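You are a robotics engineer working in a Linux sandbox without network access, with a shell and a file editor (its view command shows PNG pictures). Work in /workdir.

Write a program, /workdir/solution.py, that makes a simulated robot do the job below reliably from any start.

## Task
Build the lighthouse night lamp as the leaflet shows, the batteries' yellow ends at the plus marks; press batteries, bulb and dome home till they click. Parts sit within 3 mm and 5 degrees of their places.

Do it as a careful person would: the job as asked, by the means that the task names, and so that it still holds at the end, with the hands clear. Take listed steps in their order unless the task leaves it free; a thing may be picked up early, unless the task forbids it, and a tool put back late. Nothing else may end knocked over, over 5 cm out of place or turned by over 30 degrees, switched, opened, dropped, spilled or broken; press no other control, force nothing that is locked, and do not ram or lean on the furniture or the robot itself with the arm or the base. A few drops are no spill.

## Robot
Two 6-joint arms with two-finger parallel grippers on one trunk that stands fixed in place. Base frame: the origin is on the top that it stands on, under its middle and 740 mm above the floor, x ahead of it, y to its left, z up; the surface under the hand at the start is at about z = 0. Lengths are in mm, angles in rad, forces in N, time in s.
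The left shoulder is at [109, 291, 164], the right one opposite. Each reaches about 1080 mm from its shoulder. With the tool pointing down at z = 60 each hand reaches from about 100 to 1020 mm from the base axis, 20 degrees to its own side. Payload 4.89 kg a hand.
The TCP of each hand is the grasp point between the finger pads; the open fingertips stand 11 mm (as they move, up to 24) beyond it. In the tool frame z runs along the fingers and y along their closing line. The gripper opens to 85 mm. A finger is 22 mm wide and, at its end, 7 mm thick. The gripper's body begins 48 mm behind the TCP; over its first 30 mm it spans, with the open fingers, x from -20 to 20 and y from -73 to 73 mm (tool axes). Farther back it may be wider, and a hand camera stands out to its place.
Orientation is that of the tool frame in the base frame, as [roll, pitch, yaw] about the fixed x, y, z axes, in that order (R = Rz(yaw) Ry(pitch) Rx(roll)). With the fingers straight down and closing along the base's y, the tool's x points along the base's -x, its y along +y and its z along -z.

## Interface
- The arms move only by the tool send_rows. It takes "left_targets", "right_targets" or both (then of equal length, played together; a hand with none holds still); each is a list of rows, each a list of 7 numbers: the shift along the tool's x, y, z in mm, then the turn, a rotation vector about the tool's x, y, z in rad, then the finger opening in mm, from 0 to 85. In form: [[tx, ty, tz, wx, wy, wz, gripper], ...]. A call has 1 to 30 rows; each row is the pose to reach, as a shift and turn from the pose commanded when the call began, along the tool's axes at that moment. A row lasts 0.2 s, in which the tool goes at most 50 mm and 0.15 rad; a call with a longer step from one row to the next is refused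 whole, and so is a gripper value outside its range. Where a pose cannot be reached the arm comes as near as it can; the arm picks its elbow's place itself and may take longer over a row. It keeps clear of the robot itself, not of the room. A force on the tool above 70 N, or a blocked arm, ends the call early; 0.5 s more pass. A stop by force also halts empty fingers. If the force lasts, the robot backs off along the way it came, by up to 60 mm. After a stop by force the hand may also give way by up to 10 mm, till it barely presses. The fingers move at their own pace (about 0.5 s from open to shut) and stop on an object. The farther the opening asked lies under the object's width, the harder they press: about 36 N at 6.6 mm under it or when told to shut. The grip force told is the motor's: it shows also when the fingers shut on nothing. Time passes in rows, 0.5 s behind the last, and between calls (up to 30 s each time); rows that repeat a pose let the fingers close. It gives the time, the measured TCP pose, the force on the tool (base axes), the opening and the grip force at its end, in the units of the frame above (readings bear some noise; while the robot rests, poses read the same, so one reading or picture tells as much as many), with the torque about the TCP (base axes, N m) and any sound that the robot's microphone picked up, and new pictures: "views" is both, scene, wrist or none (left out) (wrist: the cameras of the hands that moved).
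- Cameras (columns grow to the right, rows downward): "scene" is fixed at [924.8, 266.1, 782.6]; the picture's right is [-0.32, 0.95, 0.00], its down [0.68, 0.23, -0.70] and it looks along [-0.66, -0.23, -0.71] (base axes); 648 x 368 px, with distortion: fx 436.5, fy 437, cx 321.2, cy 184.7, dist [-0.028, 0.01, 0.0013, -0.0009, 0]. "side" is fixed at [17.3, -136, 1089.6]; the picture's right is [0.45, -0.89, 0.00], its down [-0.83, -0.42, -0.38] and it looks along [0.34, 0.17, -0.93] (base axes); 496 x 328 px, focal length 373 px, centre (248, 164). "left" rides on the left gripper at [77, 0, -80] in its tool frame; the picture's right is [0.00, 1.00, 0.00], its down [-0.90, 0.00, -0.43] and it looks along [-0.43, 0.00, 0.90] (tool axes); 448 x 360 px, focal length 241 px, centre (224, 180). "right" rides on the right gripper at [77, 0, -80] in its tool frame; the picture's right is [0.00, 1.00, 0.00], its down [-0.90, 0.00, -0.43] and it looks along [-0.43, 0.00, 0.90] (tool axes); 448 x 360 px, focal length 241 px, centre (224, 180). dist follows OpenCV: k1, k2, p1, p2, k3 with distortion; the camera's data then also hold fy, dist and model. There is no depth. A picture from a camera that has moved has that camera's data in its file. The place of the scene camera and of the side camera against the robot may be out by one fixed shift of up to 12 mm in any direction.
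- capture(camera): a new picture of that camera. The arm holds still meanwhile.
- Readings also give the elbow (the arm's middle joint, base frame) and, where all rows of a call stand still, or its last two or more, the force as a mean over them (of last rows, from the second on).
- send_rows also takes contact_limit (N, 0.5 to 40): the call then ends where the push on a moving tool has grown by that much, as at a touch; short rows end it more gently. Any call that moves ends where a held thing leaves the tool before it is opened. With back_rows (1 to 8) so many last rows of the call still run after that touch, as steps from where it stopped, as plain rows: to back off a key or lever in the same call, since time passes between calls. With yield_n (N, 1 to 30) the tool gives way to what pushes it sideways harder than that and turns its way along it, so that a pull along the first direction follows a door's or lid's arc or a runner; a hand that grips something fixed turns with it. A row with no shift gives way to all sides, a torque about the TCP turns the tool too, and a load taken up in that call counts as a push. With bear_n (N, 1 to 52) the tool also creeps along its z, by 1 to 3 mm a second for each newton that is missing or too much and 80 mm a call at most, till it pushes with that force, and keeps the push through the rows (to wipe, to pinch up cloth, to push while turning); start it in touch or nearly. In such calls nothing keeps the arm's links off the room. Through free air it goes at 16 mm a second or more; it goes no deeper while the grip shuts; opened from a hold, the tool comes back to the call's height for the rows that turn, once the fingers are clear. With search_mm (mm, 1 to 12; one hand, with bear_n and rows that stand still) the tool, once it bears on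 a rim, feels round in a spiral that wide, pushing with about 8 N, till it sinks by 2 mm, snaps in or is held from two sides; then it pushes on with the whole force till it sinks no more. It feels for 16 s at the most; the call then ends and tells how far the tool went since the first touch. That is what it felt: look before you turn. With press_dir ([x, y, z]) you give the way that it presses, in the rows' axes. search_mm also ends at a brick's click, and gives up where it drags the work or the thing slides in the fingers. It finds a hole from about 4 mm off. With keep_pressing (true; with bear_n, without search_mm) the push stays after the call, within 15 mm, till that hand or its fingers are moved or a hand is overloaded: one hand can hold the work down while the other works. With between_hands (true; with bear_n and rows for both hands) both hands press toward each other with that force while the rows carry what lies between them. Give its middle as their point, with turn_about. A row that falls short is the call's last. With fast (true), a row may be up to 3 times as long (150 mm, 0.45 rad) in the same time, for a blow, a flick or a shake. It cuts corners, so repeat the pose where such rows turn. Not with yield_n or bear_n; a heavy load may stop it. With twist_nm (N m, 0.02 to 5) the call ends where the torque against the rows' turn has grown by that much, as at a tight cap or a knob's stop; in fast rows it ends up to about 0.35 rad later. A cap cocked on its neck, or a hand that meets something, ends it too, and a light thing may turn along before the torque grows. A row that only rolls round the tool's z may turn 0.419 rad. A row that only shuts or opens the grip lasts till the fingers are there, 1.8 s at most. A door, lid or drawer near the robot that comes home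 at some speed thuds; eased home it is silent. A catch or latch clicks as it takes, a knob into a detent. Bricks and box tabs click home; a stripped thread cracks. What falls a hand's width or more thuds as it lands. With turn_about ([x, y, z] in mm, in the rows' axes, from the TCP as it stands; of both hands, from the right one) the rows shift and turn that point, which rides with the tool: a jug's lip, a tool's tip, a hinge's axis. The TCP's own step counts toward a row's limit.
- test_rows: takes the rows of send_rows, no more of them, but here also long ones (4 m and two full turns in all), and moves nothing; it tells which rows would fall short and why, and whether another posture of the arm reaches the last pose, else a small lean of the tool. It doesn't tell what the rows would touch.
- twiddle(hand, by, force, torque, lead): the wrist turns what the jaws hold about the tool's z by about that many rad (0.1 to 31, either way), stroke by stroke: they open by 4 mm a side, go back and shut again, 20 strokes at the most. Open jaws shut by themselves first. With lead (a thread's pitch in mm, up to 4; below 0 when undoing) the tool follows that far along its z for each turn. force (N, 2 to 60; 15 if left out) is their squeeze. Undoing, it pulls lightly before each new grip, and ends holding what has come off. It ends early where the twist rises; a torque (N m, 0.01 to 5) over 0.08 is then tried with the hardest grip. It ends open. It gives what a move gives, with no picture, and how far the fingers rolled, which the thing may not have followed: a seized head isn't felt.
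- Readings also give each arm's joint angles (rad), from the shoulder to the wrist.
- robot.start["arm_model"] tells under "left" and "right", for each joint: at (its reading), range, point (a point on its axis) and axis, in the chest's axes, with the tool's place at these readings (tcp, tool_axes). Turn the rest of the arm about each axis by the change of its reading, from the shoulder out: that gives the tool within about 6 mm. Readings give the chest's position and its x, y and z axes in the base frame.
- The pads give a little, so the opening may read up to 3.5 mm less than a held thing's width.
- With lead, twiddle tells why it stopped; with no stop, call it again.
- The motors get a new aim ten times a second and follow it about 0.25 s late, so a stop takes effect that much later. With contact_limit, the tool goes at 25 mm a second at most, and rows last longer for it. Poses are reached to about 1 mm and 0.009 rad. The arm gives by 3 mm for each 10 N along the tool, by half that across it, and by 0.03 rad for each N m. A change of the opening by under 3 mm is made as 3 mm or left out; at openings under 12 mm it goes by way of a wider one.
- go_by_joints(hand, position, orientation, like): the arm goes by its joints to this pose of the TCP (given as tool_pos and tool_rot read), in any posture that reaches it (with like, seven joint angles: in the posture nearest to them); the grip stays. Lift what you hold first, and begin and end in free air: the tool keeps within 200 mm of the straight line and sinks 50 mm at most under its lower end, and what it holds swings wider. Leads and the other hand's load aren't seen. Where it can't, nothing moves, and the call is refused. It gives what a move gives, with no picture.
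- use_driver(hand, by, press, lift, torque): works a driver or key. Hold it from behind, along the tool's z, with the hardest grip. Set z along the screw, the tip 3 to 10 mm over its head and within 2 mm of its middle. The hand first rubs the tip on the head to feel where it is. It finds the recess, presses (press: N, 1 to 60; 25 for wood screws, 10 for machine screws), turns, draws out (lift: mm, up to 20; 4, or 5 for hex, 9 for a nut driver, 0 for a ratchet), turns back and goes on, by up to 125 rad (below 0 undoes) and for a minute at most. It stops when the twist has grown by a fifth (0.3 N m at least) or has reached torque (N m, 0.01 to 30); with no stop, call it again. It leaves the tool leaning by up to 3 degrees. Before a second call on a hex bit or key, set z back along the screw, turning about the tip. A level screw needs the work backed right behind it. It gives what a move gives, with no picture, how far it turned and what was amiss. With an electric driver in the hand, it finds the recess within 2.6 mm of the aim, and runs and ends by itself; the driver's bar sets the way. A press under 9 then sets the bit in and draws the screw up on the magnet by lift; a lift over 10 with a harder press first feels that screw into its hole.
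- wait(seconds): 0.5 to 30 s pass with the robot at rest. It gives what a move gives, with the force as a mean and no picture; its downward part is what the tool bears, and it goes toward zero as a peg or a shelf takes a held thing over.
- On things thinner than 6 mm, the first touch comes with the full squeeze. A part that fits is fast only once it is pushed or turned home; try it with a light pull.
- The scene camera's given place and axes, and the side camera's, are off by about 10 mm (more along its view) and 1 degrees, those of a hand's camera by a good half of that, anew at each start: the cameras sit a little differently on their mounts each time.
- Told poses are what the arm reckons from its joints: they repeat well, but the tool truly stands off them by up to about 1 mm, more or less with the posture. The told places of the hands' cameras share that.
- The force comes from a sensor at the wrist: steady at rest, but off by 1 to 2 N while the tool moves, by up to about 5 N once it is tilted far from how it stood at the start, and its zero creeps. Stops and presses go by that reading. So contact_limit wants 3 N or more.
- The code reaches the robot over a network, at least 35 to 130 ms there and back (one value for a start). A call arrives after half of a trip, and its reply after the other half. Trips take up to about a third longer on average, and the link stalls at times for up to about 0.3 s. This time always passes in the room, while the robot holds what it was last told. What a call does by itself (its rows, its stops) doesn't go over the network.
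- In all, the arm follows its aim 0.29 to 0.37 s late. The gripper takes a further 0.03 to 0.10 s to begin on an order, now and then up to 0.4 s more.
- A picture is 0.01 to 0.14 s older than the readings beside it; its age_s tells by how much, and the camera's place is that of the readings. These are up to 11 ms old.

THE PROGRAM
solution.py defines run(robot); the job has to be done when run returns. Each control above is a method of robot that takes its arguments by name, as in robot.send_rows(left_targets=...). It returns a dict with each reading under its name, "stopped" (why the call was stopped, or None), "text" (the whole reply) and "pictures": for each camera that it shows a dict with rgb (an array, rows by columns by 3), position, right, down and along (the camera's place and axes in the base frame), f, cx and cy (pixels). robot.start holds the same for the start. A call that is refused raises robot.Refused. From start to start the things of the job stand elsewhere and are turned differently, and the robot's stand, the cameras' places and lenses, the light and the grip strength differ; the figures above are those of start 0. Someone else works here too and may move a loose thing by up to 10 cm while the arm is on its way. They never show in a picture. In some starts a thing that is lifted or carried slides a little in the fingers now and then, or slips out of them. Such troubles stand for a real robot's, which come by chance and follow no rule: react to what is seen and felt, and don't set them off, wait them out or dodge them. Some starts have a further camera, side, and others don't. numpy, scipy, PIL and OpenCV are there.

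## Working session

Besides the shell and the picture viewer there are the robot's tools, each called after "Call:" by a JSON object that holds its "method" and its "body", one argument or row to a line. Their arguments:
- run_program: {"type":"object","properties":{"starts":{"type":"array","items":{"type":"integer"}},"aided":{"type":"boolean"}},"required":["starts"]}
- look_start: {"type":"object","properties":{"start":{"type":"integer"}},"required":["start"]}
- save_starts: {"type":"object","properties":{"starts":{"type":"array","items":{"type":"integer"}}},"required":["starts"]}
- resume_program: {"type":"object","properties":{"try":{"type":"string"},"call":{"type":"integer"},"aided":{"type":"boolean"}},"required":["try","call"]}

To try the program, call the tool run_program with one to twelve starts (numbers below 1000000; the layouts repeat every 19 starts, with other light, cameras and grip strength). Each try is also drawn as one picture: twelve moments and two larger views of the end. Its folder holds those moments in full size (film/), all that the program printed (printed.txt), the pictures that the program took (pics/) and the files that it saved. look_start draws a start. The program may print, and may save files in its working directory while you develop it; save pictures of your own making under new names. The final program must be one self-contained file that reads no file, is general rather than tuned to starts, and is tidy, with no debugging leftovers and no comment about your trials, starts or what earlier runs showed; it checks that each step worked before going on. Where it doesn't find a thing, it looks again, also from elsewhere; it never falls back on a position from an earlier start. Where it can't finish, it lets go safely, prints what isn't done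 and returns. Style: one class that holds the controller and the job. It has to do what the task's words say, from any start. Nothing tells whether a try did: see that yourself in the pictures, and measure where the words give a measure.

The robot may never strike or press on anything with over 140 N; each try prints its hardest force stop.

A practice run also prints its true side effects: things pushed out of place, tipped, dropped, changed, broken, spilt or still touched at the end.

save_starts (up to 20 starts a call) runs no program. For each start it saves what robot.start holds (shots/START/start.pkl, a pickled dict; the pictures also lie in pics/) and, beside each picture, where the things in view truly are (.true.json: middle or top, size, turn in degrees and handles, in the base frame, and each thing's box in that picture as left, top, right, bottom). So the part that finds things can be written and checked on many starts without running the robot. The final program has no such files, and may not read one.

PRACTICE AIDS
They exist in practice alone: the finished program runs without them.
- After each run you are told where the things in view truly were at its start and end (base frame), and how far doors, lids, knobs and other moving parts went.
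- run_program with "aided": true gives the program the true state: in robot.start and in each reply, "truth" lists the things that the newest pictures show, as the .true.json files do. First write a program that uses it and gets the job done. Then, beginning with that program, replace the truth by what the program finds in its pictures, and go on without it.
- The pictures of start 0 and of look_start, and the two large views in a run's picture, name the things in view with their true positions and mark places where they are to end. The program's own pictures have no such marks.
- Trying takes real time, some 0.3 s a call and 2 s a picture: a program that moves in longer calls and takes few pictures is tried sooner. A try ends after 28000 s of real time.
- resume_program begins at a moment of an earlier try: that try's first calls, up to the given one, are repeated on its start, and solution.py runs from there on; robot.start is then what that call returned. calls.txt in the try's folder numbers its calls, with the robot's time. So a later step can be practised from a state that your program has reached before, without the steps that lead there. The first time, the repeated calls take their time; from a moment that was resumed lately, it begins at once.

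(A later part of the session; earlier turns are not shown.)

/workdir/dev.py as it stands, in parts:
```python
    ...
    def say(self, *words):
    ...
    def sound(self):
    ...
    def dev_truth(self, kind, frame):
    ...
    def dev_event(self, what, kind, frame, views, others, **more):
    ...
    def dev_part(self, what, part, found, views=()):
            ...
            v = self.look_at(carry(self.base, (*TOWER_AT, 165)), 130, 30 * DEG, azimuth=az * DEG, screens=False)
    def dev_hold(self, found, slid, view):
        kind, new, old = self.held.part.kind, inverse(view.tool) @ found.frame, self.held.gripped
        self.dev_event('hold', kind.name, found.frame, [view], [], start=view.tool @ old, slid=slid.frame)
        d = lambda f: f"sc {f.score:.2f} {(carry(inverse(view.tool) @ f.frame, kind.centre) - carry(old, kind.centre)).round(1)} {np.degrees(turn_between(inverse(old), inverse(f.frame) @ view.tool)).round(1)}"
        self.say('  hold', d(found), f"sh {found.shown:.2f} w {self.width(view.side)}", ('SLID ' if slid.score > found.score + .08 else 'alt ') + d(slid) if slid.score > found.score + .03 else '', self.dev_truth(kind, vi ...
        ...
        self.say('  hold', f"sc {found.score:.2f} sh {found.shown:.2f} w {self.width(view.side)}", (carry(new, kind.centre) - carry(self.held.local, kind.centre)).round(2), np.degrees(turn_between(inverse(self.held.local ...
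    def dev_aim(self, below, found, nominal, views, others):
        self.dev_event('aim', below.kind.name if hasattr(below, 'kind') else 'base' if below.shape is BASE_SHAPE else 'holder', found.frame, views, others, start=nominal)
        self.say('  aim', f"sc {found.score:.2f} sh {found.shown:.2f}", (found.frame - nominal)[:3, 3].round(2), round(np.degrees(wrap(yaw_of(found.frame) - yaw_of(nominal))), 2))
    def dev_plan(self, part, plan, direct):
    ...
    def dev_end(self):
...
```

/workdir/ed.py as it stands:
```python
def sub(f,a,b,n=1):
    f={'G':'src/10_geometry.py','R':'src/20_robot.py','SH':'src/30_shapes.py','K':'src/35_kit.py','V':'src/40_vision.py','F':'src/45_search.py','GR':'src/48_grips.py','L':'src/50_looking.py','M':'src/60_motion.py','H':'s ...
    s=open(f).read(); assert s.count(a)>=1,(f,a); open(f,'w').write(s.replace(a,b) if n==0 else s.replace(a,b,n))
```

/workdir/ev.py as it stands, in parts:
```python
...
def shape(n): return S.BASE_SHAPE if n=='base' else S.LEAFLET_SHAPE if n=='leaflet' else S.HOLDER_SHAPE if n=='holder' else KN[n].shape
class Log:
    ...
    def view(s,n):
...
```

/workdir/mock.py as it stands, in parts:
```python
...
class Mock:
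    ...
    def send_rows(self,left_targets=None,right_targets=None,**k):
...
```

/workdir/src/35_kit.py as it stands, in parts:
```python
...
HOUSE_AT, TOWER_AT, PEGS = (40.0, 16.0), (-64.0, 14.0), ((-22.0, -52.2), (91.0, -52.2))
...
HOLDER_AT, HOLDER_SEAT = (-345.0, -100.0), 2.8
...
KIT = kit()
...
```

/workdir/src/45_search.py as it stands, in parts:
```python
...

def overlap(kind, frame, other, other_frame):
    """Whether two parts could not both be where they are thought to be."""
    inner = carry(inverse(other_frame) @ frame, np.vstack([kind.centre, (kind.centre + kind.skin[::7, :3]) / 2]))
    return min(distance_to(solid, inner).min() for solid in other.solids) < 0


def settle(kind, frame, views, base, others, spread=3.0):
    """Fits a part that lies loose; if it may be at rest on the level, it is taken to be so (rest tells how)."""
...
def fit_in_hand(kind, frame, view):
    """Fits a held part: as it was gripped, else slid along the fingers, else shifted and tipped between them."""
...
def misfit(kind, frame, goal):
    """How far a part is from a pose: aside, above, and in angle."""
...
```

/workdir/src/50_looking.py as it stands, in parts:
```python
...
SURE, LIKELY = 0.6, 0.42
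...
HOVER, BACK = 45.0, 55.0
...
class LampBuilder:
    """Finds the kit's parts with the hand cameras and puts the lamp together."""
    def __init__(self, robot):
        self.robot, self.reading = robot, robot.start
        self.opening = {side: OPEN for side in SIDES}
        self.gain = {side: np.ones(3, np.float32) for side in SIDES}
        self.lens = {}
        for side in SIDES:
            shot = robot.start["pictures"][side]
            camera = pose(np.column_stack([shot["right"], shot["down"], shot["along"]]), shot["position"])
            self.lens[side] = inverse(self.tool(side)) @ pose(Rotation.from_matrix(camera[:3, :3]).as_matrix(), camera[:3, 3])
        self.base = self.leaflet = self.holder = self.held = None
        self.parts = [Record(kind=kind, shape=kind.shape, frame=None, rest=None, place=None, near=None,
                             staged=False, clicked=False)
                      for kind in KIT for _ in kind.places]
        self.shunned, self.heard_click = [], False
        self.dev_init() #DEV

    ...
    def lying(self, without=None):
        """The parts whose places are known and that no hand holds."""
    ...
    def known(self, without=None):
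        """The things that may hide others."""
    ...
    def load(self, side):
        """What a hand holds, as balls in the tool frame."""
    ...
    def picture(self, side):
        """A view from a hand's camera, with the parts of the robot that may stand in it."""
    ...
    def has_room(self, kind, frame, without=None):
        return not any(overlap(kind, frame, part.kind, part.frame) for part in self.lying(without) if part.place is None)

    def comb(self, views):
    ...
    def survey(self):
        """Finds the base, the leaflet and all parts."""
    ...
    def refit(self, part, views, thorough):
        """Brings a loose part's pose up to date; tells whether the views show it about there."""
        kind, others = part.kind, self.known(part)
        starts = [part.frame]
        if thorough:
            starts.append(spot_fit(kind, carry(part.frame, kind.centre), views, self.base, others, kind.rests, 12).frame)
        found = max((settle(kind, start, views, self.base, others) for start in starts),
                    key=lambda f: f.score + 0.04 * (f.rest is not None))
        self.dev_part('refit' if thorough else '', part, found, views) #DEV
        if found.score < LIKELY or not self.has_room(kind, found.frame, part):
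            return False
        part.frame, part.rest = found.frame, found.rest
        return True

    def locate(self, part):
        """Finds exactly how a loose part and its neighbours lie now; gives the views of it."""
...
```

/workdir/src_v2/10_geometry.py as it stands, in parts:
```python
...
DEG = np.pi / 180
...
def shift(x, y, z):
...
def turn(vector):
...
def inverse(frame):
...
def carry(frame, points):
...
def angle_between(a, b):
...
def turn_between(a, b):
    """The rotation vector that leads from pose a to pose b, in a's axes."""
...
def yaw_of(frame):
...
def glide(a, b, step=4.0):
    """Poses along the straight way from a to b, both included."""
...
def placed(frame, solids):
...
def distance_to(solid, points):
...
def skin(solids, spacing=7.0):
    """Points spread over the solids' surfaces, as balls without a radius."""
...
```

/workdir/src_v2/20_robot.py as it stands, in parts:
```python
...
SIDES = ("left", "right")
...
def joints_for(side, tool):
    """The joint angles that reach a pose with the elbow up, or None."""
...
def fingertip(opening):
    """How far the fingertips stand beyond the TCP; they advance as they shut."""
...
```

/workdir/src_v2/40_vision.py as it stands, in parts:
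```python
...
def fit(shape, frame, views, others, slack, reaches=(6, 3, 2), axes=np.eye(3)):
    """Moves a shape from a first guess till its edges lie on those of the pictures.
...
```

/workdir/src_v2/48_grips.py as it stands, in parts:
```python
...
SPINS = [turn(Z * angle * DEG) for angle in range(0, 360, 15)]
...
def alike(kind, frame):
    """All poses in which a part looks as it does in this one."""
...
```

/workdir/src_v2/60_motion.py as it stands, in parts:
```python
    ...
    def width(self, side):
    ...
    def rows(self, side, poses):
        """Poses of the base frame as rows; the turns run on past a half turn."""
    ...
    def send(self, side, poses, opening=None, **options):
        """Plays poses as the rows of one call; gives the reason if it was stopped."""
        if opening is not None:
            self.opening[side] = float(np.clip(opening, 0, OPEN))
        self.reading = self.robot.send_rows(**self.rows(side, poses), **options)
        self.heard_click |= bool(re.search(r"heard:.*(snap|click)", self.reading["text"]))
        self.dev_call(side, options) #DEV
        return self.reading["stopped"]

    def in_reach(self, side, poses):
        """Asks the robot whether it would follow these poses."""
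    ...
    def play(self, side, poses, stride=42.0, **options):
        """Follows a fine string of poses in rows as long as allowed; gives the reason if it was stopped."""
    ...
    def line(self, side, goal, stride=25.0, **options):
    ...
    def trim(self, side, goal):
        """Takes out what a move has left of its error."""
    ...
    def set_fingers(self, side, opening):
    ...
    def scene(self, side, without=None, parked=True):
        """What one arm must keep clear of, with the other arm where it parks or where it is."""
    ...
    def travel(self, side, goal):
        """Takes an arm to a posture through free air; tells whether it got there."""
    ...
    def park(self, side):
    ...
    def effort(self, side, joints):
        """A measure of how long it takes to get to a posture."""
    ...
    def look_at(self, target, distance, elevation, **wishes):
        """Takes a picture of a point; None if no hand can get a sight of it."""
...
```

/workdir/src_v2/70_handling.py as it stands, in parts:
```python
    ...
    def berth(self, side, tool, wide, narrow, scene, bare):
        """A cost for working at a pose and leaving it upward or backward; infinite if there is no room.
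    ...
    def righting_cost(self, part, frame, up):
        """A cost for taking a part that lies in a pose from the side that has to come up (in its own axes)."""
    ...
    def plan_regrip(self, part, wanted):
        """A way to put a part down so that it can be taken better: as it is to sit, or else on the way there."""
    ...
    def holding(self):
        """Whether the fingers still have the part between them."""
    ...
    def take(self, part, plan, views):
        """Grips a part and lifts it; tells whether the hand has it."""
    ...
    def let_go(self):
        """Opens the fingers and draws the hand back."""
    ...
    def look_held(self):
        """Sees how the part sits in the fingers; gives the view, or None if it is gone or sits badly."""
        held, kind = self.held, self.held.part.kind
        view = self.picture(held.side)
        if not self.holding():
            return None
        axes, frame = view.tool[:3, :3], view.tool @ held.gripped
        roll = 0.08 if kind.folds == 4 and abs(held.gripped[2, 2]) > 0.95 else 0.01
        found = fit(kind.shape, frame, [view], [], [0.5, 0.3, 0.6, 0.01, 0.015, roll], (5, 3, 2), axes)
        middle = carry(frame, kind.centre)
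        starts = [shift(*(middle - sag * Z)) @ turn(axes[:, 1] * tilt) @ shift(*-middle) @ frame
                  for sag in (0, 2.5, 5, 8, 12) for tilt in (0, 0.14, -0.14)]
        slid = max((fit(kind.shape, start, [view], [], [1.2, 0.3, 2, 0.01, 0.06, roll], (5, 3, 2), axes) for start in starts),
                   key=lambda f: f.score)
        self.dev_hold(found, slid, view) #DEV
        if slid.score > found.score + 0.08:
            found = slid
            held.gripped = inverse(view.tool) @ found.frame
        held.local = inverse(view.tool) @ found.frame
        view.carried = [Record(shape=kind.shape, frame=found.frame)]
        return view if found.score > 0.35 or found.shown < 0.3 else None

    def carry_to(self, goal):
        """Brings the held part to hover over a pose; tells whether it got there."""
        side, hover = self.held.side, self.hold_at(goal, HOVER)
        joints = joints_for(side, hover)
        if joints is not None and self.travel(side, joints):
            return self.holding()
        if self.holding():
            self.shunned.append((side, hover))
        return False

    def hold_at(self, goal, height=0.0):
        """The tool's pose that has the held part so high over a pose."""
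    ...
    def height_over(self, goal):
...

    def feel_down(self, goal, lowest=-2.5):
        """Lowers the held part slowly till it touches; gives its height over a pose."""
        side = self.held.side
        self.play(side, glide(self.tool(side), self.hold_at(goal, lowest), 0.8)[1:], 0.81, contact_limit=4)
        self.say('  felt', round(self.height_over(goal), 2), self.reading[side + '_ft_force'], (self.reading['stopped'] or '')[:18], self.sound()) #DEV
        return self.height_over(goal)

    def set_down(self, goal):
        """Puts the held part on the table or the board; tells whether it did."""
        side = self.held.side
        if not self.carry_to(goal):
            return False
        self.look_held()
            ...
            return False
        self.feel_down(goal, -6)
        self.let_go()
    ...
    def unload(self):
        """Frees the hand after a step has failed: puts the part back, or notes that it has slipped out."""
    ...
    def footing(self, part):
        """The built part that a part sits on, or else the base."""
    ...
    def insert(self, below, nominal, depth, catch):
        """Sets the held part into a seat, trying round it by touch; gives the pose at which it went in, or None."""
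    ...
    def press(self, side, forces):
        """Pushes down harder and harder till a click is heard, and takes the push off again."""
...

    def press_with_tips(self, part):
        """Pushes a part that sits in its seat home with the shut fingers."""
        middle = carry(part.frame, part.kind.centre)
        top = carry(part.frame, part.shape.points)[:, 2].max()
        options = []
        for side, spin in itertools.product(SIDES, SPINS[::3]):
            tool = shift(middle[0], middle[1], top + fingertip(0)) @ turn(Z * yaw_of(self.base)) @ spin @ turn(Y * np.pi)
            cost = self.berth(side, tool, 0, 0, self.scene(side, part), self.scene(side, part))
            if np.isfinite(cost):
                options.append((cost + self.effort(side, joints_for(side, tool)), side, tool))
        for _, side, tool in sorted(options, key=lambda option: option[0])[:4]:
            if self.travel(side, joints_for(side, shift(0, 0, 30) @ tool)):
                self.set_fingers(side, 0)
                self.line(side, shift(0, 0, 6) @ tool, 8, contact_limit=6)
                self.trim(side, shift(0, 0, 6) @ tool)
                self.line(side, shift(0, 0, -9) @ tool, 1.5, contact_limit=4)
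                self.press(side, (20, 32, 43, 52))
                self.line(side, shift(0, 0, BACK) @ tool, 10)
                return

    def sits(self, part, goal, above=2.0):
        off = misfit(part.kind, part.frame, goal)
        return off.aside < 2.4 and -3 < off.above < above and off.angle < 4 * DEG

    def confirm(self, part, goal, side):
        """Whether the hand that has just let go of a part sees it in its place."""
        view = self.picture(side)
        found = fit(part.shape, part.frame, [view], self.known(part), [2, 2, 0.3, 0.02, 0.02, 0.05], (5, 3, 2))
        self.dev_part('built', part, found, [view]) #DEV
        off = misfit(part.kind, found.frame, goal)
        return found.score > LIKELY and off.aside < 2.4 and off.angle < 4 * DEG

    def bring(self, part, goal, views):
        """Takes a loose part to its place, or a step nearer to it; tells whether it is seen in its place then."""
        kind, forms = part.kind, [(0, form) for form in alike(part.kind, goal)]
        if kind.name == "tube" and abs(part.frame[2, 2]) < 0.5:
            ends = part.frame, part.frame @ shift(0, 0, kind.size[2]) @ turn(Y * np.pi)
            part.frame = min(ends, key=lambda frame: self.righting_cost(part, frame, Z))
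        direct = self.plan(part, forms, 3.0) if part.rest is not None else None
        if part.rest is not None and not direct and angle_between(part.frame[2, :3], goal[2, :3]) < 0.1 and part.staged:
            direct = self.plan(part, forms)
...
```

View /workdir/v/a.png

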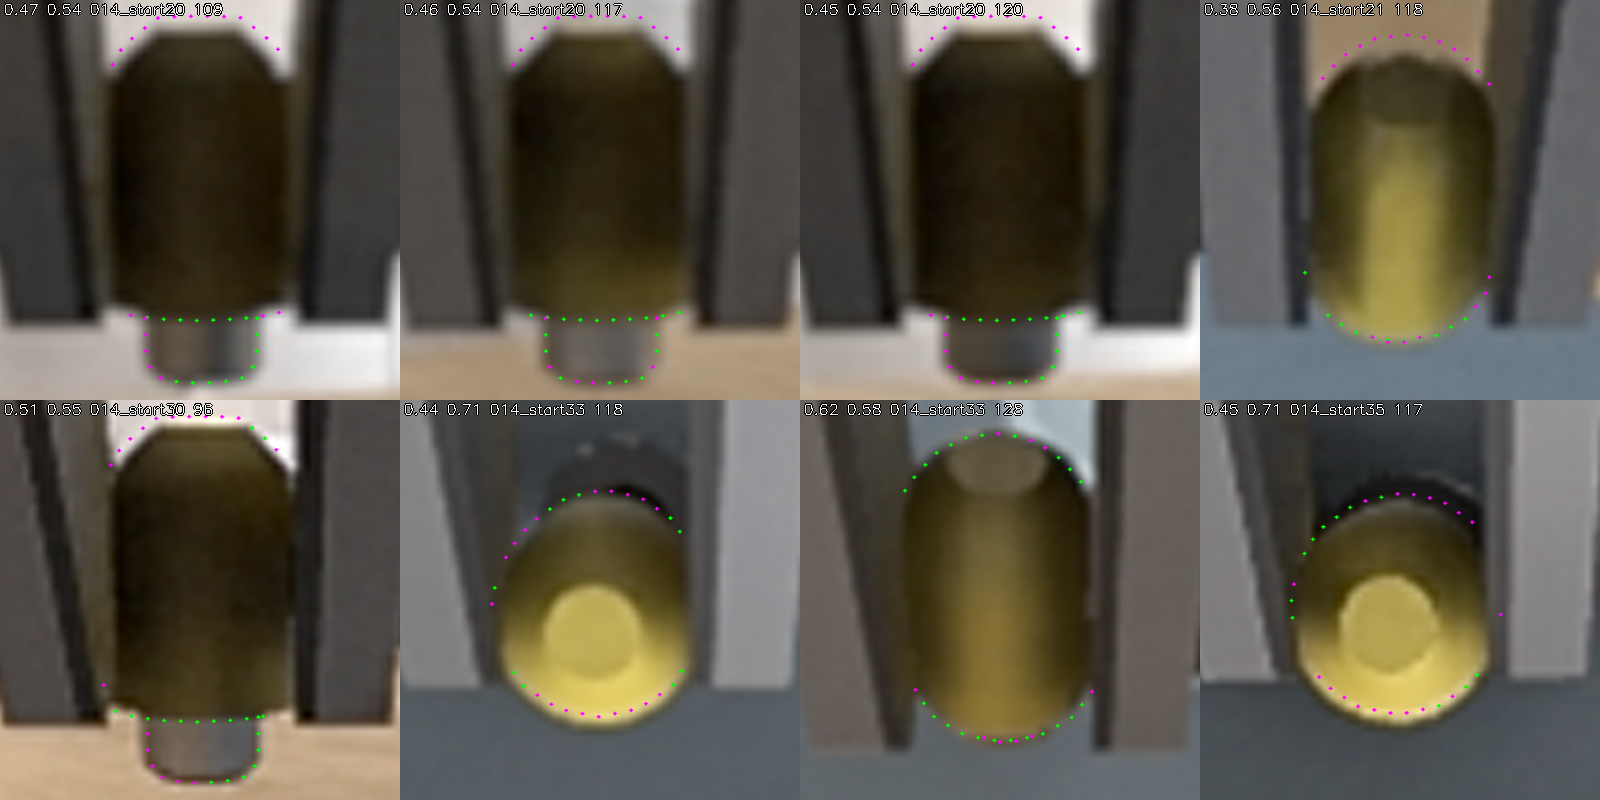

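```bash
cd /workdir && cat > tmp.py <<'E'
from ed import sub
sub('K','[(7, 5.2), (7.1, 18), (6.4, 21), (5.2, 23), (2.9, 24.8)]','[(6.95, 5.2), (6.95, 17.8), (6.2, 20.7), (4.9, 22.7), (2.9, 24.4)]')
sub('K','top + 11.5)], \n','top + 12.4)],\n')
sub('K','depth=5.0, catch=1.5, centre=13.5','depth=4.6, catch=2.2, centre=13.5')
sub('F','''    slides = [(0, along, 0) for along in range(-12, 13, 2)]
    upsets = itertools.product((0, 4, -4), (0, 6, -6), (0, 0.2, -0.2))
    for enough, margin, moves, slack in ((0.72, 0.1, slides, [0.3, 0.3, 1.5, 0.01, 0.01, roll]),
                                         (0.5, 0.2, upsets, [1.5, 0.3, 2, 0.01, 0.08, roll])):
        if best.score < enough:
            starts = [shift(*(middle + axes @ (across, 0, along))) @ turn(axes[:, 1] * tilt) @ shift(*-middle) @ frame
                      for across, along, tilt in moves]
''','''    for enough, margin, step, tilts, slack in ((0.72, 0.1, 2, (0,), [0.3, 0.3, 1.5, 0.01, 0.01, roll]),
                                               (0.48, 0.25, 4, (0, 0.15, -0.15, 0.3, -0.3), [1, 0.3, 2, 0.01, 0.08, roll])):
        if best.score < enough:
            starts = [shift(*(middle + axes[:, 2] * along)) @ turn(axes[:, 1] * tilt) @ shift(*-middle) @ frame
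                      for along in range(-12, 13, step) for tilt in tilts]
''')
sub('F','else shifted and tipped between them','else tipped between them')
E
python3 tmp.py; export OMP_NUM_THREADS=1 OPENBLAS_NUM_THREADS=1;  python3 th.py '014*' | grep -E "^(bulb|tube|start)"; grep -n -E "bulb" runs/014_start33/dev.txt | head -12 | cut -c1-150
```

```text
bulb           none 58 score min/med 0.38 0.68 nslid 0 mean [0.4 0.1 0.1] sd [0.6 0.4 0.5]
bulb           slid 58 score min/med 0.41 0.68 nslid 55 mean [0.3 0.1 0.4] sd [0.6 0.4 1. ]
tube           none 7 score min/med 0.49 0.69 nslid 0 mean [0.1 0.1 0. ] sd [0.5 0.4 0.4]
tube           slid 7 score min/med 0.59 0.69 nslid 7 mean [-0.1  0.1  0.2] sd [0.4 0.4 0.2]
start19 35 house 0 0.84 0.91 True [-0.  -0.1  0.3] [-0. -0. -0.] 2.2
start20 52 tree 0 0.79 0.81 True [-0.8 -0.   2. ] [-0.  0. -0.] 0.9
start20 56 tree 0 0.72 0.74 True [ 0.8 -0.1 -0.1] [-0. -0. -0.] 2.4
start20 57 tree 0 0.76 0.77 True [ 0.  -0.1  0.7] [-0. -0. -0.] 1.9
start20 98 gallery 0 0.69 0.93 True [-1.1  0.3  0.8] [0. 0. 0.] 7.0
start20 99 gallery 0 0.74 0.93 True [-0.3  0.1  0.8] [0. 0. 0.] 6.9
start21 106 bulb 0 0.77 0.56 False [ 2.1  0.  -0.4] [-0.  0.  0.] 1.9
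start21 106 bulb -4 0.77 0.56 True [ 2.  -0.  -0.3] [-0.  0.  0.] 1.9
start30 30 house 0 0.79 0.92 True [-0.1 -0.1  0.4] [-0. -0. -0.] 5.2
start30 31 house 0 0.82 0.92 True [-0.3  0.4  0.3] [-0.  0. -0.] 5.2
start30 63 second widest ring 0 0.61 0.99 True [ 0.5  0.5 -0.5] [-1. -1.  2.] 7.7
start30 121 tube -7 0.73 0.77 True [ 0.4 -0.4 -0.3] [-1.  5. -0.] 2.0
start33 119 bulb 3 0.67 0.69 True [-0.1  0.4  2.6] [-0.  0.  0.] 0.4
start35 117 bulb -4 0.68 0.68 False [-0.5  0.1  2.8] [-0.  0. -0.] 0.4
15:83s v13 found bulb sc 0.48 sh 3.0 rest - [198.7 424.1  10. ] d [0. 0. 0.] tilt 62.0 yaw -9.4 T[200.0, 424.0, 7.0] err[-2.1  0.4  2.6] tilt 90 yaw 7
178:792s v97 refit bulb sc 0.71 sh 2.0 rest 1 [198.6 424.7   7.2] d [-0.1  0.6 -2.8] tilt 90.0 yaw 167.5 T[200.0, 424.0, 7.0] err[-0.4  0.5  0.2] tilt
179:792s v97 plan bulb stage [304. 367.  16.] left cost 8.46 w 25/35 skew 0 lean 60/0 [15.9 13.5 12.4]
180:824s v98 last bulb sc 0.68 sh 4.0 rest - [198.6 424.5   7.2] d [ 0.  -0.2  0. ] tilt 90.0 yaw -12.6 T[200.0, 424.0, 7.0] err[-0.4  0.3  0.2] tilt 
182:855s v100 refit bulb sc 0.67 sh 2.0 rest 1 [198.5 424.9   7.2] d [-0.1  0.4 -0. ] tilt 90.0 yaw 166.8 T[200.0, 424.0, 7.0] err[-0.5  0.6  0.2] til
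183:855s v100 plan bulb stage [304. 367.  16.] right cost 2.93 w 14/24 skew 0 lean 15/15 [21.1 -0.  20.6]
184:864s v101 last bulb sc 0.66 sh 4.0 rest - [198.6 424.7   7.2] d [ 0.1 -0.1 -0. ] tilt 90.0 yaw -12.6 T[200.0, 424.0, 7.0] err[-0.4  0.5  0.2] tilt
188:901s v104 refit bulb sc 0.75 sh 2.0 rest 1 [315.1 359.9  16.2] d [-0.1 -0.4  0.2] tilt 90.0 yaw -32.6 T[314.0, 360.0, 16.0] err[0.3 0.4 0.2] tilt 
189:901s v104 plan bulb stage [235. 365.  14.] right cost 6.27 w 14/24 skew 0 lean 45/45 [19.1  0.  28.2]
190:912s v105 last bulb sc 0.78 sh 4.0 rest - [315.2 359.9  16.2] d [ 0.1  0.  -0. ] tilt 90.0 yaw 147.5 T[314.0, 360.0, 16.0] err[0.3 0.5 0.2] tilt 9
198:953s v109 refit bulb sc 0.07 sh 2.0 rest 0 [225.3 380.4  22.5] d [-9.2 15.6 -6. ] tilt 0.0 yaw -2.7 T[212.0, 395.0, 16.0] err[ 13.3 -14.6   5.5] t
199:956s v110 found bulb sc 0.82 sh 1.0 rest - [211.1 394.1  16.2] d [0. 0. 0.] tilt 90.3 yaw -155.1 T[212.0, 395.0, 16.0] err[ 0.  -0.5  0.2] tilt 90
```

```bash
cd /workdir && cat > tmp.py <<'E'
from ed import sub
s=open('src/70_handling.py').read()
a=s.index('        axes, frame = view.tool[:3, :3], view.tool @ held.gripped'); b=s.index('    def carry_to')
s=s[:a]+'''        found = fit_in_hand(kind, view.tool @ held.gripped, view)
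        self.dev_hold(found, view) #DEV
        held.local = inverse(view.tool) @ found.frame
        if found.slid:
            held.gripped = held.local
        view.carried = [Record(shape=kind.shape, frame=found.frame)]
        return view if found.score > 0.33 or found.shown < 0.3 else None

'''+s[b:]
a=s.index('    def feel_down'); b=s.index('    def set_down')
s=s[:a]+'''    def feel_down(self, goal):
        """Lowers the held part slowly till it touches; gives its height over a pose, or None if it meets nothing."""
        side = self.held.side
        touched = self.play(side, glide(self.tool(side), self.hold_at(goal, -10), 0.8)[1:], 0.81, contact_limit=4)
        self.say('  felt', round(self.height_over(goal), 2), self.reading[side + '_ft_force'], (self.reading['stopped'] or '')[:18], self.sound()) #DEV
        return self.height_over(goal) if touched else None

'''+s[b:]
a=s.index('    def press_with_tips')
s=s[:a]+'''    def press_with_tips(self, part):
        """Pushes a part that sits in its seat home with the shut fingers; tells whether it clicked."""
        middle = carry(part.frame, part.kind.centre)
        top = carry(part.frame, part.shape.points)[:, 2].max()
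        options, self.heard_click = [], False
        for side, spin in itertools.product(SIDES, SPINS[::3]):
            tool = shift(middle[0], middle[1], top + fingertip(0)) @ turn(Z * yaw_of(self.base)) @ spin @ turn(Y * np.pi)
            cost = self.berth(side, tool, 0, 0, self.scene(side, part), self.scene(side, part))
            if np.isfinite(cost):
                options.append((cost + self.effort(side, joints_for(side, tool)), side, tool))
        for _, side, tool in sorted(options, key=lambda option: option[0])[:6]:
            if self.travel(side, joints_for(side, shift(0, 0, HOVER) @ tool)):
                self.set_fingers(side, 0)
                if not self.line(side, shift(0, 0, 6) @ tool, 8, contact_limit=6):
                    self.trim(side, shift(0, 0, 6) @ tool)
                    self.line(side, shift(0, 0, -9) @ tool, 1, contact_limit=4)
                    self.say('  tips touch', (self.tool(side) - tool)[:3, 3].round(1), self.reading[side + '_ft_force']) #DEV
                    self.press(side, (20, 32, 43, 52))
                self.line(side, shift(0, 0, HOVER) @ tool, 10)
                break
        return self.heard_click

    def sits(self, part, goal):
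        """Whether a part is in its seat, though perhaps not yet pressed home."""
        kind = part.kind
        off = misfit(kind, part.frame, goal)
        highest = max(2.4, kind.depth / 2) + (0 if part.clicked else kind.catch)
        return off.aside < 2.4 and -3 < off.above < highest and off.angle < (10 if kind.catch else 4) * DEG

    def verify(self, part, goal, views=()):
        """Looks at a part from above and from the side; tells whether it is seen in its seat."""
        kind, views = part.kind, list(views)
        for elevation in (60, 35)[len(views):]:
            views += filter(None, [self.look_at(carry(goal, kind.centre), 110 + 0.9 * kind.size.max(), elevation * DEG,
                                                unlike=views, without=part)])
        found = max((fit(kind.shape, shift(0, 0, raised) @ part.frame, views, self.known(part), [2, 2, 1.5, 0.03, 0.03, 0.05],
                         (5, 3, 2)) for raised in (0, kind.depth)), key=lambda f: f.score)
        self.dev_part('built', part, found, views) #DEV
        if found.score > LIKELY:
            part.frame = found.frame
        return found.score > LIKELY and self.sits(part, goal)

    def stage(self, part, plan):
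        """Puts the held part down to take it anew; tells whether it did."""
        if not plan.in_holder:
            return self.set_down(plan.goal)
        seat = self.insert(self.holder, shift(0, 0, -2.5) @ plan.goal, 8 - HOLDER_SEAT, 1.0)
        if seat is not None:
            self.let_go()
        return seat is not None

    def seat(self, part, plan, goal):
        """Sets the held part in its place and lets go; tells whether it went in."""
        seat = self.insert(self.footing(part), plan.goal, part.kind.depth, part.kind.catch)
        if seat is None:
            return False
        if part.kind.catch:
            self.press(plan.side, (12, 22))
        self.let_go()
        part.frame, part.clicked = seat @ inverse(plan.goal) @ goal, self.heard_click
        return True

    def bring(self, part, goal, views):
        """Takes a loose part to its place, or a step nearer to it; gives the arm that did so, or None."""
        kind, forms = part.kind, [(0, form) for form in alike(part.kind, goal)]
        if kind.name == "tube" and abs(part.frame[2, 2]) < 0.5:
            ends = part.frame, part.frame @ shift(0, 0, kind.size[2]) @ turn(Y * np.pi)
            part.frame = min(ends, key=lambda frame: self.righting_cost(part, frame, Z))
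        direct = self.plan(part, forms, 3.0) if part.rest is not None else None
        if part.rest is not None and not direct and angle_between(part.frame[2, :3], goal[2, :3]) < 0.1 and part.staged:
            direct = self.plan(part, forms)
        plan = direct or self.plan_regrip(part, goal)
        if not plan:
            plan = direct = self.plan(part, forms)
        self.dev_plan(part, plan, direct) #DEV
        if not plan:
            self.shunned = []
        elif self.take(part, plan, views):
            self.heard_click, part.clicked, part.presses = False, False, 0
            if self.seat(part, plan, goal) if direct else self.stage(part, plan):
                part.staged = True
                return plan.side
        if self.held:
            self.unload()
            if part.frame is None and np.linalg.norm((part.near - goal[:3, 3])[:2]) < 12:
                part.frame = goal
        return None

    def mount(self, part, place):
        """Makes one attempt to get a part into its place, and notes the place if it is seen there then."""
        kind, goal = part.kind, self.base @ place
        views = self.locate(part)
        if not self.sits(part, goal) or part.presses >= 2 and not part.clicked:
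            side = self.bring(part, goal, views)
            if side is None:
                return self.review(place)
            if not (self.sits(part, goal) and self.verify(part, goal, [self.picture(side)])):
                return
        if kind.catch and not part.clicked:
            part.clicked, part.presses = self.press_with_tips(part), part.presses + 1
            if not (self.verify(part, goal) and part.clicked):
                return
        way = carry(part.frame, kind.centre) - carry(goal, kind.centre)
        part.place, part.frame, part.attempts = place, shift(way[0], way[1], 0) @ goal, 0
        self.say('PLACED', kind.name, self.dev_truth(kind, part.frame)) #DEV

    def review(self, place):
        """Looks over the parts built at a place from the top down, and takes those for loose that have come off."""
        for part in self.parts[::-1]:
            if part.place is not None and np.allclose(part.place[:2, 3], place[:2, 3]):
                if self.verify(part, self.base @ part.place):
                    return
                self.say('UNDONE', part.kind.name) #DEV
                part.place, part.rest = None, None

    def open_steps(self):
        """The leaflet's steps that are not done, as (kind, place)."""
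        return [(kind, place) for kind in KIT for place in kind.places if not any(part.place is place for part in self.parts)]

    def build(self):
        """Works through the leaflet, looks the lamp over, and mends what has come off."""
        self.survey()
        for _ in range(3):
            while self.open_steps():
                kind, place = self.open_steps()[0]
                spot = (self.base @ place)[:3, 3]
                part = min((part for part in self.parts if part.kind is kind and part.place is None),
                           key=lambda p: np.inf if p.frame is None else np.linalg.norm(p.frame[:3, 3] - spot))
                part.attempts, self.attempts = part.attempts + 1, self.attempts + 1
                if part.attempts > 14 or self.attempts > 80:
                    raise RuntimeError(f"the {kind.name} cannot be put in its place")
                self.mount(part, place)
            for spot in (TOWER_AT, HOUSE_AT, *PEGS):
                self.review(shift(*spot, 0))
            if not self.open_steps():
                return

    def clear_hands(self):
        """Puts down what is held and takes both arms away from the work."""
        if self.held:
            self.unload()
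        for side in SIDES:
            self.park(side)

    def work(self):
        for step in (self.build, self.clear_hands):
            try:
                step()
            except RuntimeError as trouble:
                print(f"Stopped: {trouble}.")
        missing = [kind.name for kind, _ in self.open_steps()]
        print(f"Not done: {', '.join(missing)}." if missing else "The lamp is built.")

#DEVCODE

def run(robot):
    LampBuilder(robot).work()
def run(robot): LampBuilder(robot).dev_work() #DEV
'''
open('src/70_handling.py','w').write(s)
sub('H','self.feel_down(goal, -6)','self.feel_down(goal)')
sub('H','''            if not self.holding():
                return None
            if height <''','''            if height is None or not self.holding():
                return None
            if height <''')
sub('L','''staged=False, clicked=False)''','''staged=False, clicked=False, presses=0, attempts=0)''')
sub('L','self.shunned, self.heard_click = [], False','self.shunned, self.heard_click, self.attempts = [], False, 0')
sub('L','''        return not any(overlap(kind, frame, part.kind, part.frame) for part in self.lying(without) if part.place is None)
''','''        """Whether a part could be in a pose; of built parts, which nest, only its middle has to keep out."""
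        middle = carry(frame, kind.centre)
        return not any(overlap(kind, frame, part.kind, part.frame) if part.place is None else
                       part.kind.name not in ("bulb", "house") and distances_inside(part, middle)
                       for part in self.lying(without))
'''.replace('distances_inside(part, middle)','contains(part.kind, part.frame, middle)'))
sub('F','''def overlap(kind, frame, other, other_frame):
    """Whether two parts could not both be where they are thought to be."""
    inner = carry(inverse(other_frame) @ frame, np.vstack([kind.centre, (kind.centre + kind.skin[::7, :3]) / 2]))
    return min(distance_to(solid, inner).min() for solid in other.solids) < 0
''','''def contains(kind, frame, points):
    """Whether any of some points lies inside a part."""
    return min(distance_to(solid, points).min() for solid in placed(frame, kind.solids)) < 0


def overlap(kind, frame, other, other_frame):
    """Whether two parts could not both be where they are thought to be."""
    return contains(other, other_frame, carry(frame, np.vstack([kind.centre, (kind.centre + kind.skin[::7, :3]) / 2])))
''')
sub('L','''        found = max((settle(kind, start, views, self.base, others) for start in starts),
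                    key=lambda f: f.score + 0.04 * (f.rest is not None))
''','''        found = max((settle(kind, start, views, self.base, others) for start in starts),
                    key=lambda f: f.score * min(1, f.shown) * self.has_room(kind, f.frame, part) + 0.04 * (f.rest is not None))
''')
sub('M','''        self.reading = self.robot.send_rows(**self.rows(side, poses), **options)
''','''        try:
            self.reading = self.robot.send_rows(**self.rows(side, poses), **options)
        except self.robot.Refused as refusal:
            self.say('REFUSED', refusal) #DEV
            return str(refusal)
''')
d=open('dev.py').read()
a=d.index('    def dev_hold(self'); b=d.index('    def dev_aim')
d=d[:a]+'''    def dev_hold(self, f, view):
        kind, old = self.held.part.kind, self.held.gripped
        self.dev_event('hold', kind.name, f.frame, [view], [], start=view.tool @ old)
        self.say('  hold', 'SLID' if f.slid else '', f"sc {f.score:.2f} sh {f.shown:.2f} {(carry(inverse(view.tool) @ f.frame, kind.centre) - carry(old, kind.centre)).round(1)} {np.degrees(turn_between(inverse(old), inverse(f.frame) @ view.tool)).round()} w {self.width(view.side)}", self.dev_truth(kind, f.frame))
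    def dev_work(self):
        try:
            self.work()
        finally:
            self.dev_end()
'''+d[b:]
open('dev.py','w').write(d)
E
python3 tmp.py && python3 mk.py && cat src/20_robot.py | sed -n 1,170p | grep -n "def \|^[A-Z_]* =" ; python3 -c "
import json,glob
print({t['name'] for f in glob.glob('shots/3/pics/*.true.json') for t in json.load(open(f))['things']})"
```

```text
4:SIDES = ("left", "right")
5:OTHER = {"left": "right", "right": "left"}
6:MIRROR = {"left": np.array([1.0, -1.0, 1.0]), "right": np.ones(3)}
7:SHOULDER = np.array([60.0, -420.0, 164.0])
9:JOINT_LOW = np.array([-2.8, -1.55, 0.22, -1.05, 0.4, -2.92])
10:JOINT_HIGH = np.array([2.8, 1.85, 2.75, 4.65, 2.74, 2.92])
11:PARKED = np.array([1.35, -0.3, 1.1, 0.8, np.pi / 2, 0.8])
12:OPEN = 85.0
14:LENS = pose(np.array([[0, -0.9034, -0.4289], [1, 0, 0], [0, -0.4289, 0.9034]]), (77, 0, -80))
17:LINKS = ((0, 1, 5, 61), (2, 3, 12, 52), (4, 5, 5, 60), (5, 6, 13, 44), (7, 8, 6, 43), (9, 10, 5, 43), (11, 12, 5, 42))
18:LINK_OF = np.repeat(np.arange(len(LINKS)), [link[2] for link in LINKS])
19:ARM_RADII = np.array([float(LINKS[k][3]) for k in LINK_OF])
20:MAST = np.vstack([beads((0, 0, 10), (0, 0, 50), 3, 54), beads((-95, 0, 95), (62, 0, 95), 9, 30),
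22:COLUMN = {side: placed(pose(place=SHOULDER * MIRROR[side] * [1, 1, 0]), [drum(76, 0, 80), drum(60, 80, 228)])
26:def arm_at(side, joints):
31:    def tipped(angle):
52:def joints_for(side, tool):
74:def fingertip(opening):
80:def hand_balls(opening):
95:def guard_balls(opening):
102:def clearance(side, joints, opening, scene, load=np.zeros((0, 4))):
113:    def to_solid(solid, chosen, sizes):
116:    def to_balls(others, chosen, sizes):
133:def between(a, b, step=0.02):
139:def grow_path(start, goal, passable):
166:def viewpoint(target, distance, azimuth, elevation):
{'widest tower ring', 'poplar tree', 'second narrowest tower ring', 'lantern bulb', 'lamp battery', 'lantern dome', 'lighthouse island base', 'house roof', 'lighthouse leaflet', 'narrowest tower ring', 'keeper house', 'lantern tube', 'second widest tower ring', 'lantern gallery'}
```

Call:
{"method": "run_program", "body": {
  "starts": [38,39,42,49],
  "aided": true
}}

```text
start 38: the program ran to its end; ended at 1279 s after 740 calls; force stops 0; side effects: none; picture: runs/015_start38/film.png
truly, at the start (base frame, mm): keeper house middle [419.0, -185.0, 29.0], turned 54.0 degrees; house roof middle [395.0, -300.0, 32.0], turned -90.0 degrees; widest tower ring middle [390.0, 188.0, 27.0], turned 89.0 degrees; second widest tower ring middle [483.0, 390.0, 24.0], turned 159.0 degrees; second narrowest tower ring middle [442.0, 295.0, 27.0], turned 36.0 degrees; narrowest tower ring middle [320.0, 210.0, 27.0], turned -90.0 degrees; lantern gallery middle [485.0, -305.0, 17.0], turned 107.0 degrees; lantern tube middle [87.0, 281.0, 16.0], turned -94.0 degrees; poplar tree middle [151.0, -119.0, 28.0], turned 50.0 degrees; poplar tree middle [149.0, 166.0, 28.0], turned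 -81.0 degrees; lamp battery middle [160.0, -56.0, 7.0], turned 162.0 degrees; lamp battery middle [130.0, -160.0, 7.0], turned 2.0 degrees; lantern bulb middle [183.0, 390.0, 7.0], turned -90.0 degrees; lantern dome middle [125.0, -302.0, 16.0], turned 68.0 degrees; lighthouse leaflet middle [600.0, 20.0, 133.0], turned -90.0 degrees; lighthouse island base middle [335.0, 20.0, 26.0], turned -90.0 degrees
truly, at the end (base frame, mm): keeper house middle [352.0, -21.0, 49.0], turned 90.0 degrees; house roof middle [352.0, -21.0, 86.0], turned -90.0 degrees; widest tower ring middle [350.0, 83.0, 47.0], turned 73.0 degrees; second widest tower ring middle [349.0, 84.0, 77.0], turned 90.0 degrees; second narrowest tower ring middle [350.0, 84.0, 107.0], turned -4.0 degrees; narrowest tower ring middle [350.0, 84.0, 137.0], turned -90.0 degrees; lantern gallery middle [350.0, 84.0, 160.0], turned 120.0 degrees; lantern tube middle [350.0, 84.0, 177.0], turned -130.0 degrees; poplar tree middle [283.0, -71.0, 57.0], turned 71.0 degrees; poplar tree middle [282.0, 41.0, 57.0], turned -83.0 degrees; lamp battery middle [367.0, -20.0, 40.0], turned -90.0 degrees; lamp battery middle [336.0, -20.0, 40.0], turned -90.0 degrees; lantern dome middle [350.0, 84.0, 204.0], turned 108.0 degrees
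The lamp is built.
clock 1279 cpu 71 calls 702 views 156

start 39: the program ran to its end; ended at 1792 s after 1168 calls; force stops 0; side effects: none; picture: runs/015_start39/film.png
truly, at the start (base frame, mm): keeper house middle [431.0, -190.0, 29.0], turned 44.0 degrees; house roof middle [400.0, -364.0, 32.0], turned -95.0 degrees; widest tower ring middle [415.0, 215.0, 27.0], turned -90.0 degrees; second widest tower ring middle [422.0, 393.0, 27.0], turned -161.0 degrees; second narrowest tower ring middle [487.0, 294.0, 24.0], turned -77.0 degrees; narrowest tower ring middle [320.0, 210.0, 27.0], turned -90.0 degrees; lantern gallery middle [295.0, -365.0, 20.0], turned 93.0 degrees; lantern tube middle [235.0, 310.0, 25.0], turned -90.0 degrees; poplar tree middle [167.0, 247.0, 12.0], turned -91.0 degrees; poplar tree middle [138.0, 131.0, 28.0], turned -165.0 degrees; lamp battery middle [156.0, -103.0, 7.0], turned -43.0 degrees; lamp battery middle [151.0, -157.0, 7.0], turned -21.0 degrees; lantern bulb middle [230.0, 405.0, 16.0], turned 68.0 degrees; lantern dome middle [181.0, -358.0, 20.0], turned -52.0 degrees; lighthouse leaflet middle [597.0, 33.0, 133.0], turned -91.0 degrees; lighthouse island base middle [335.0, 20.0, 26.0], turned -90.0 degrees
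truly, at the end (base frame, mm): keeper house middle [351.0, -20.0, 49.0], turned 90.0 degrees; house roof middle [352.0, -20.0, 86.0], turned -90.0 degrees; widest tower ring middle [349.0, 84.0, 47.0], turned -91.0 degrees; second widest tower ring middle [350.0, 84.0, 77.0], turned -180.0 degrees; second narrowest tower ring middle [350.0, 84.0, 107.0], turned -75.0 degrees; narrowest tower ring middle [350.0, 84.0, 137.0], turned -90.0 degrees; lantern gallery middle [350.0, 84.0, 160.0], turned 126.0 degrees; lantern tube middle [235.0, 310.0, 25.0], turned -90.0 degrees; poplar tree middle [284.0, -71.0, 57.0], turned -171.0 degrees; poplar tree middle [283.0, 42.0, 57.0], turned -158.0 degrees; lamp battery middle [367.0, -20.0, 40.0], turned -90.0 degrees; lamp battery middle [336.0, -20.0, 40.0], turned -90.0 degrees; lantern bulb middle [235.0, 365.0, 24.0], turned -14.0 degrees; lantern dome middle [181.0, -358.0, 20.0], turned -53.0 degrees
Stopped: the bulb cannot be put in its place.
Not done: bulb, tube, dome.
clock 1792 cpu 72 calls 1094 views 185

start 42: the program ran to its end; ended at 1210 s after 693 calls; force stops 0; side effects: none; picture: runs/015_start42/film.png
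truly, at the start (base frame, mm): keeper house middle [423.0, -274.0, 29.0], turned 133.0 degrees; house roof middle [395.0, -400.0, 32.0], turned -90.0 degrees; widest tower ring middle [440.0, 91.0, 27.0], turned -98.0 degrees; second widest tower ring middle [346.0, 324.0, 24.0], turned 80.0 degrees; second narrowest tower ring middle [439.0, 300.0, 27.0], turned -13.0 degrees; narrowest tower ring middle [320.0, 110.0, 27.0], turned -90.0 degrees; lantern gallery middle [485.0, -385.0, 17.0], turned -74.0 degrees; lantern tube middle [121.0, 187.0, 16.0], turned 66.0 degrees; poplar tree middle [203.0, -85.0, 37.0], turned 68.0 degrees; poplar tree middle [163.0, 79.0, 28.0], turned 76.0 degrees; lamp battery middle [205.0, -334.0, 16.0], turned -4.0 degrees; lamp battery middle [161.0, -246.0, 7.0], turned -122.0 degrees; lantern bulb middle [201.0, 322.0, 7.0], turned 47.0 degrees; lantern dome middle [198.0, -466.0, 25.0], turned -169.0 degrees; lighthouse leaflet middle [600.0, -80.0, 133.0], turned -90.0 degrees
truly, at the end (base frame, mm): keeper house middle [352.0, -120.0, 49.0], turned 90.0 degrees; house roof middle [351.0, -120.0, 86.0], turned -90.0 degrees; widest tower ring middle [349.0, -15.0, 47.0], turned -107.0 degrees; second widest tower ring middle [349.0, -15.0, 77.0], turned 0.0 degrees; second narrowest tower ring middle [349.0, -15.0, 107.0], turned -61.0 degrees; narrowest tower ring middle [350.0, -15.0, 137.0], turned -91.0 degrees; lantern gallery middle [350.0, -15.0, 160.0], turned -24.0 degrees; lantern tube middle [350.0, -15.0, 177.0], turned 29.0 degrees; poplar tree middle [283.0, -58.0, 57.0], turned 73.0 degrees; poplar tree middle [284.0, -170.0, 57.0], turned 71.0 degrees; lamp battery middle [336.0, -120.0, 40.0],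 turned -90.0 degrees; lantern dome middle [350.0, -15.0, 204.0], turned -126.0 degrees
The lamp is built.
clock 1210 cpu 58 calls 658 views 156

start 49: the program ran to its end; ended at 1930 s after 1156 calls; force stops 12, the hardest at 116 N; side effects: none; picture: runs/015_start49/film.png
truly, at the start (base frame, mm): keeper house middle [406.0, -199.0, 29.0], turned -46.0 degrees; house roof middle [469.0, -365.0, 32.0], turned -77.0 degrees; widest tower ring middle [415.0, 215.0, 27.0], turned -90.0 degrees; second widest tower ring middle [477.0, 390.0, 25.0], turned 146.0 degrees; second narrowest tower ring middle [415.0, 310.0, 27.0], turned -90.0 degrees; narrowest tower ring middle [320.0, 210.0, 27.0], turned -90.0 degrees; lantern gallery middle [305.0, -305.0, 20.0], turned -90.0 degrees; lantern tube middle [166.0, 392.0, 16.0], turned 88.0 degrees; poplar tree middle [264.0, 409.0, 37.0], turned -48.0 degrees; poplar tree middle [155.0, -27.0, 28.0], turned -86.0 degrees; lamp battery middle [153.0, -202.0, 7.0], turned 94.0 degrees; lamp battery middle [158.0, -120.0, 7.0], turned 119.0 degrees; lantern bulb middle [186.0, 285.0, 11.0], turned -161.0 degrees; lantern dome middle [142.0, -282.0, 16.0], turned 101.0 degrees; lighthouse leaflet middle [597.0, 15.0, 133.0], turned -89.0 degrees
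truly, at the end (base frame, mm): keeper house middle [351.0, -20.0, 49.0], turned -90.0 degrees; house roof middle [351.0, -20.0, 86.0], turned -90.0 degrees; widest tower ring middle [350.0, 84.0, 47.0], turned -98.0 degrees; second widest tower ring middle [350.0, 85.0, 77.0], turned 179.0 degrees; second narrowest tower ring middle [350.0, 85.0, 107.0], turned -98.0 degrees; narrowest tower ring middle [350.0, 85.0, 137.0], turned -92.0 degrees; lantern gallery middle [351.0, 85.0, 160.0], turned -46.0 degrees; lantern tube middle [166.0, 392.0, 16.0], turned 88.0 degrees; poplar tree middle [283.0, -70.0, 57.0], turned -76.0 degrees; poplar tree middle [283.0, 42.0, 57.0], turned -67.0 degrees; lamp battery middle [336.0, -20.0, 40.0], turned -90.0 degrees; lamp battery middle [367.0, -20.0, 40.0], turned -90.0 degrees; lantern bulb middle [351.0, 85.0, 174.0], turned -164.0 degrees; lantern dome middle [142.0, -282.0, 16.0], turned 101.0 degrees
Stopped: the widest ring is nowhere to be seen.
Not done: widest ring, second widest ring, second narrowest ring, narrowest ring, gallery, bulb, tube, dome.
clock 1930 cpu 112 calls 1077 views 232
```

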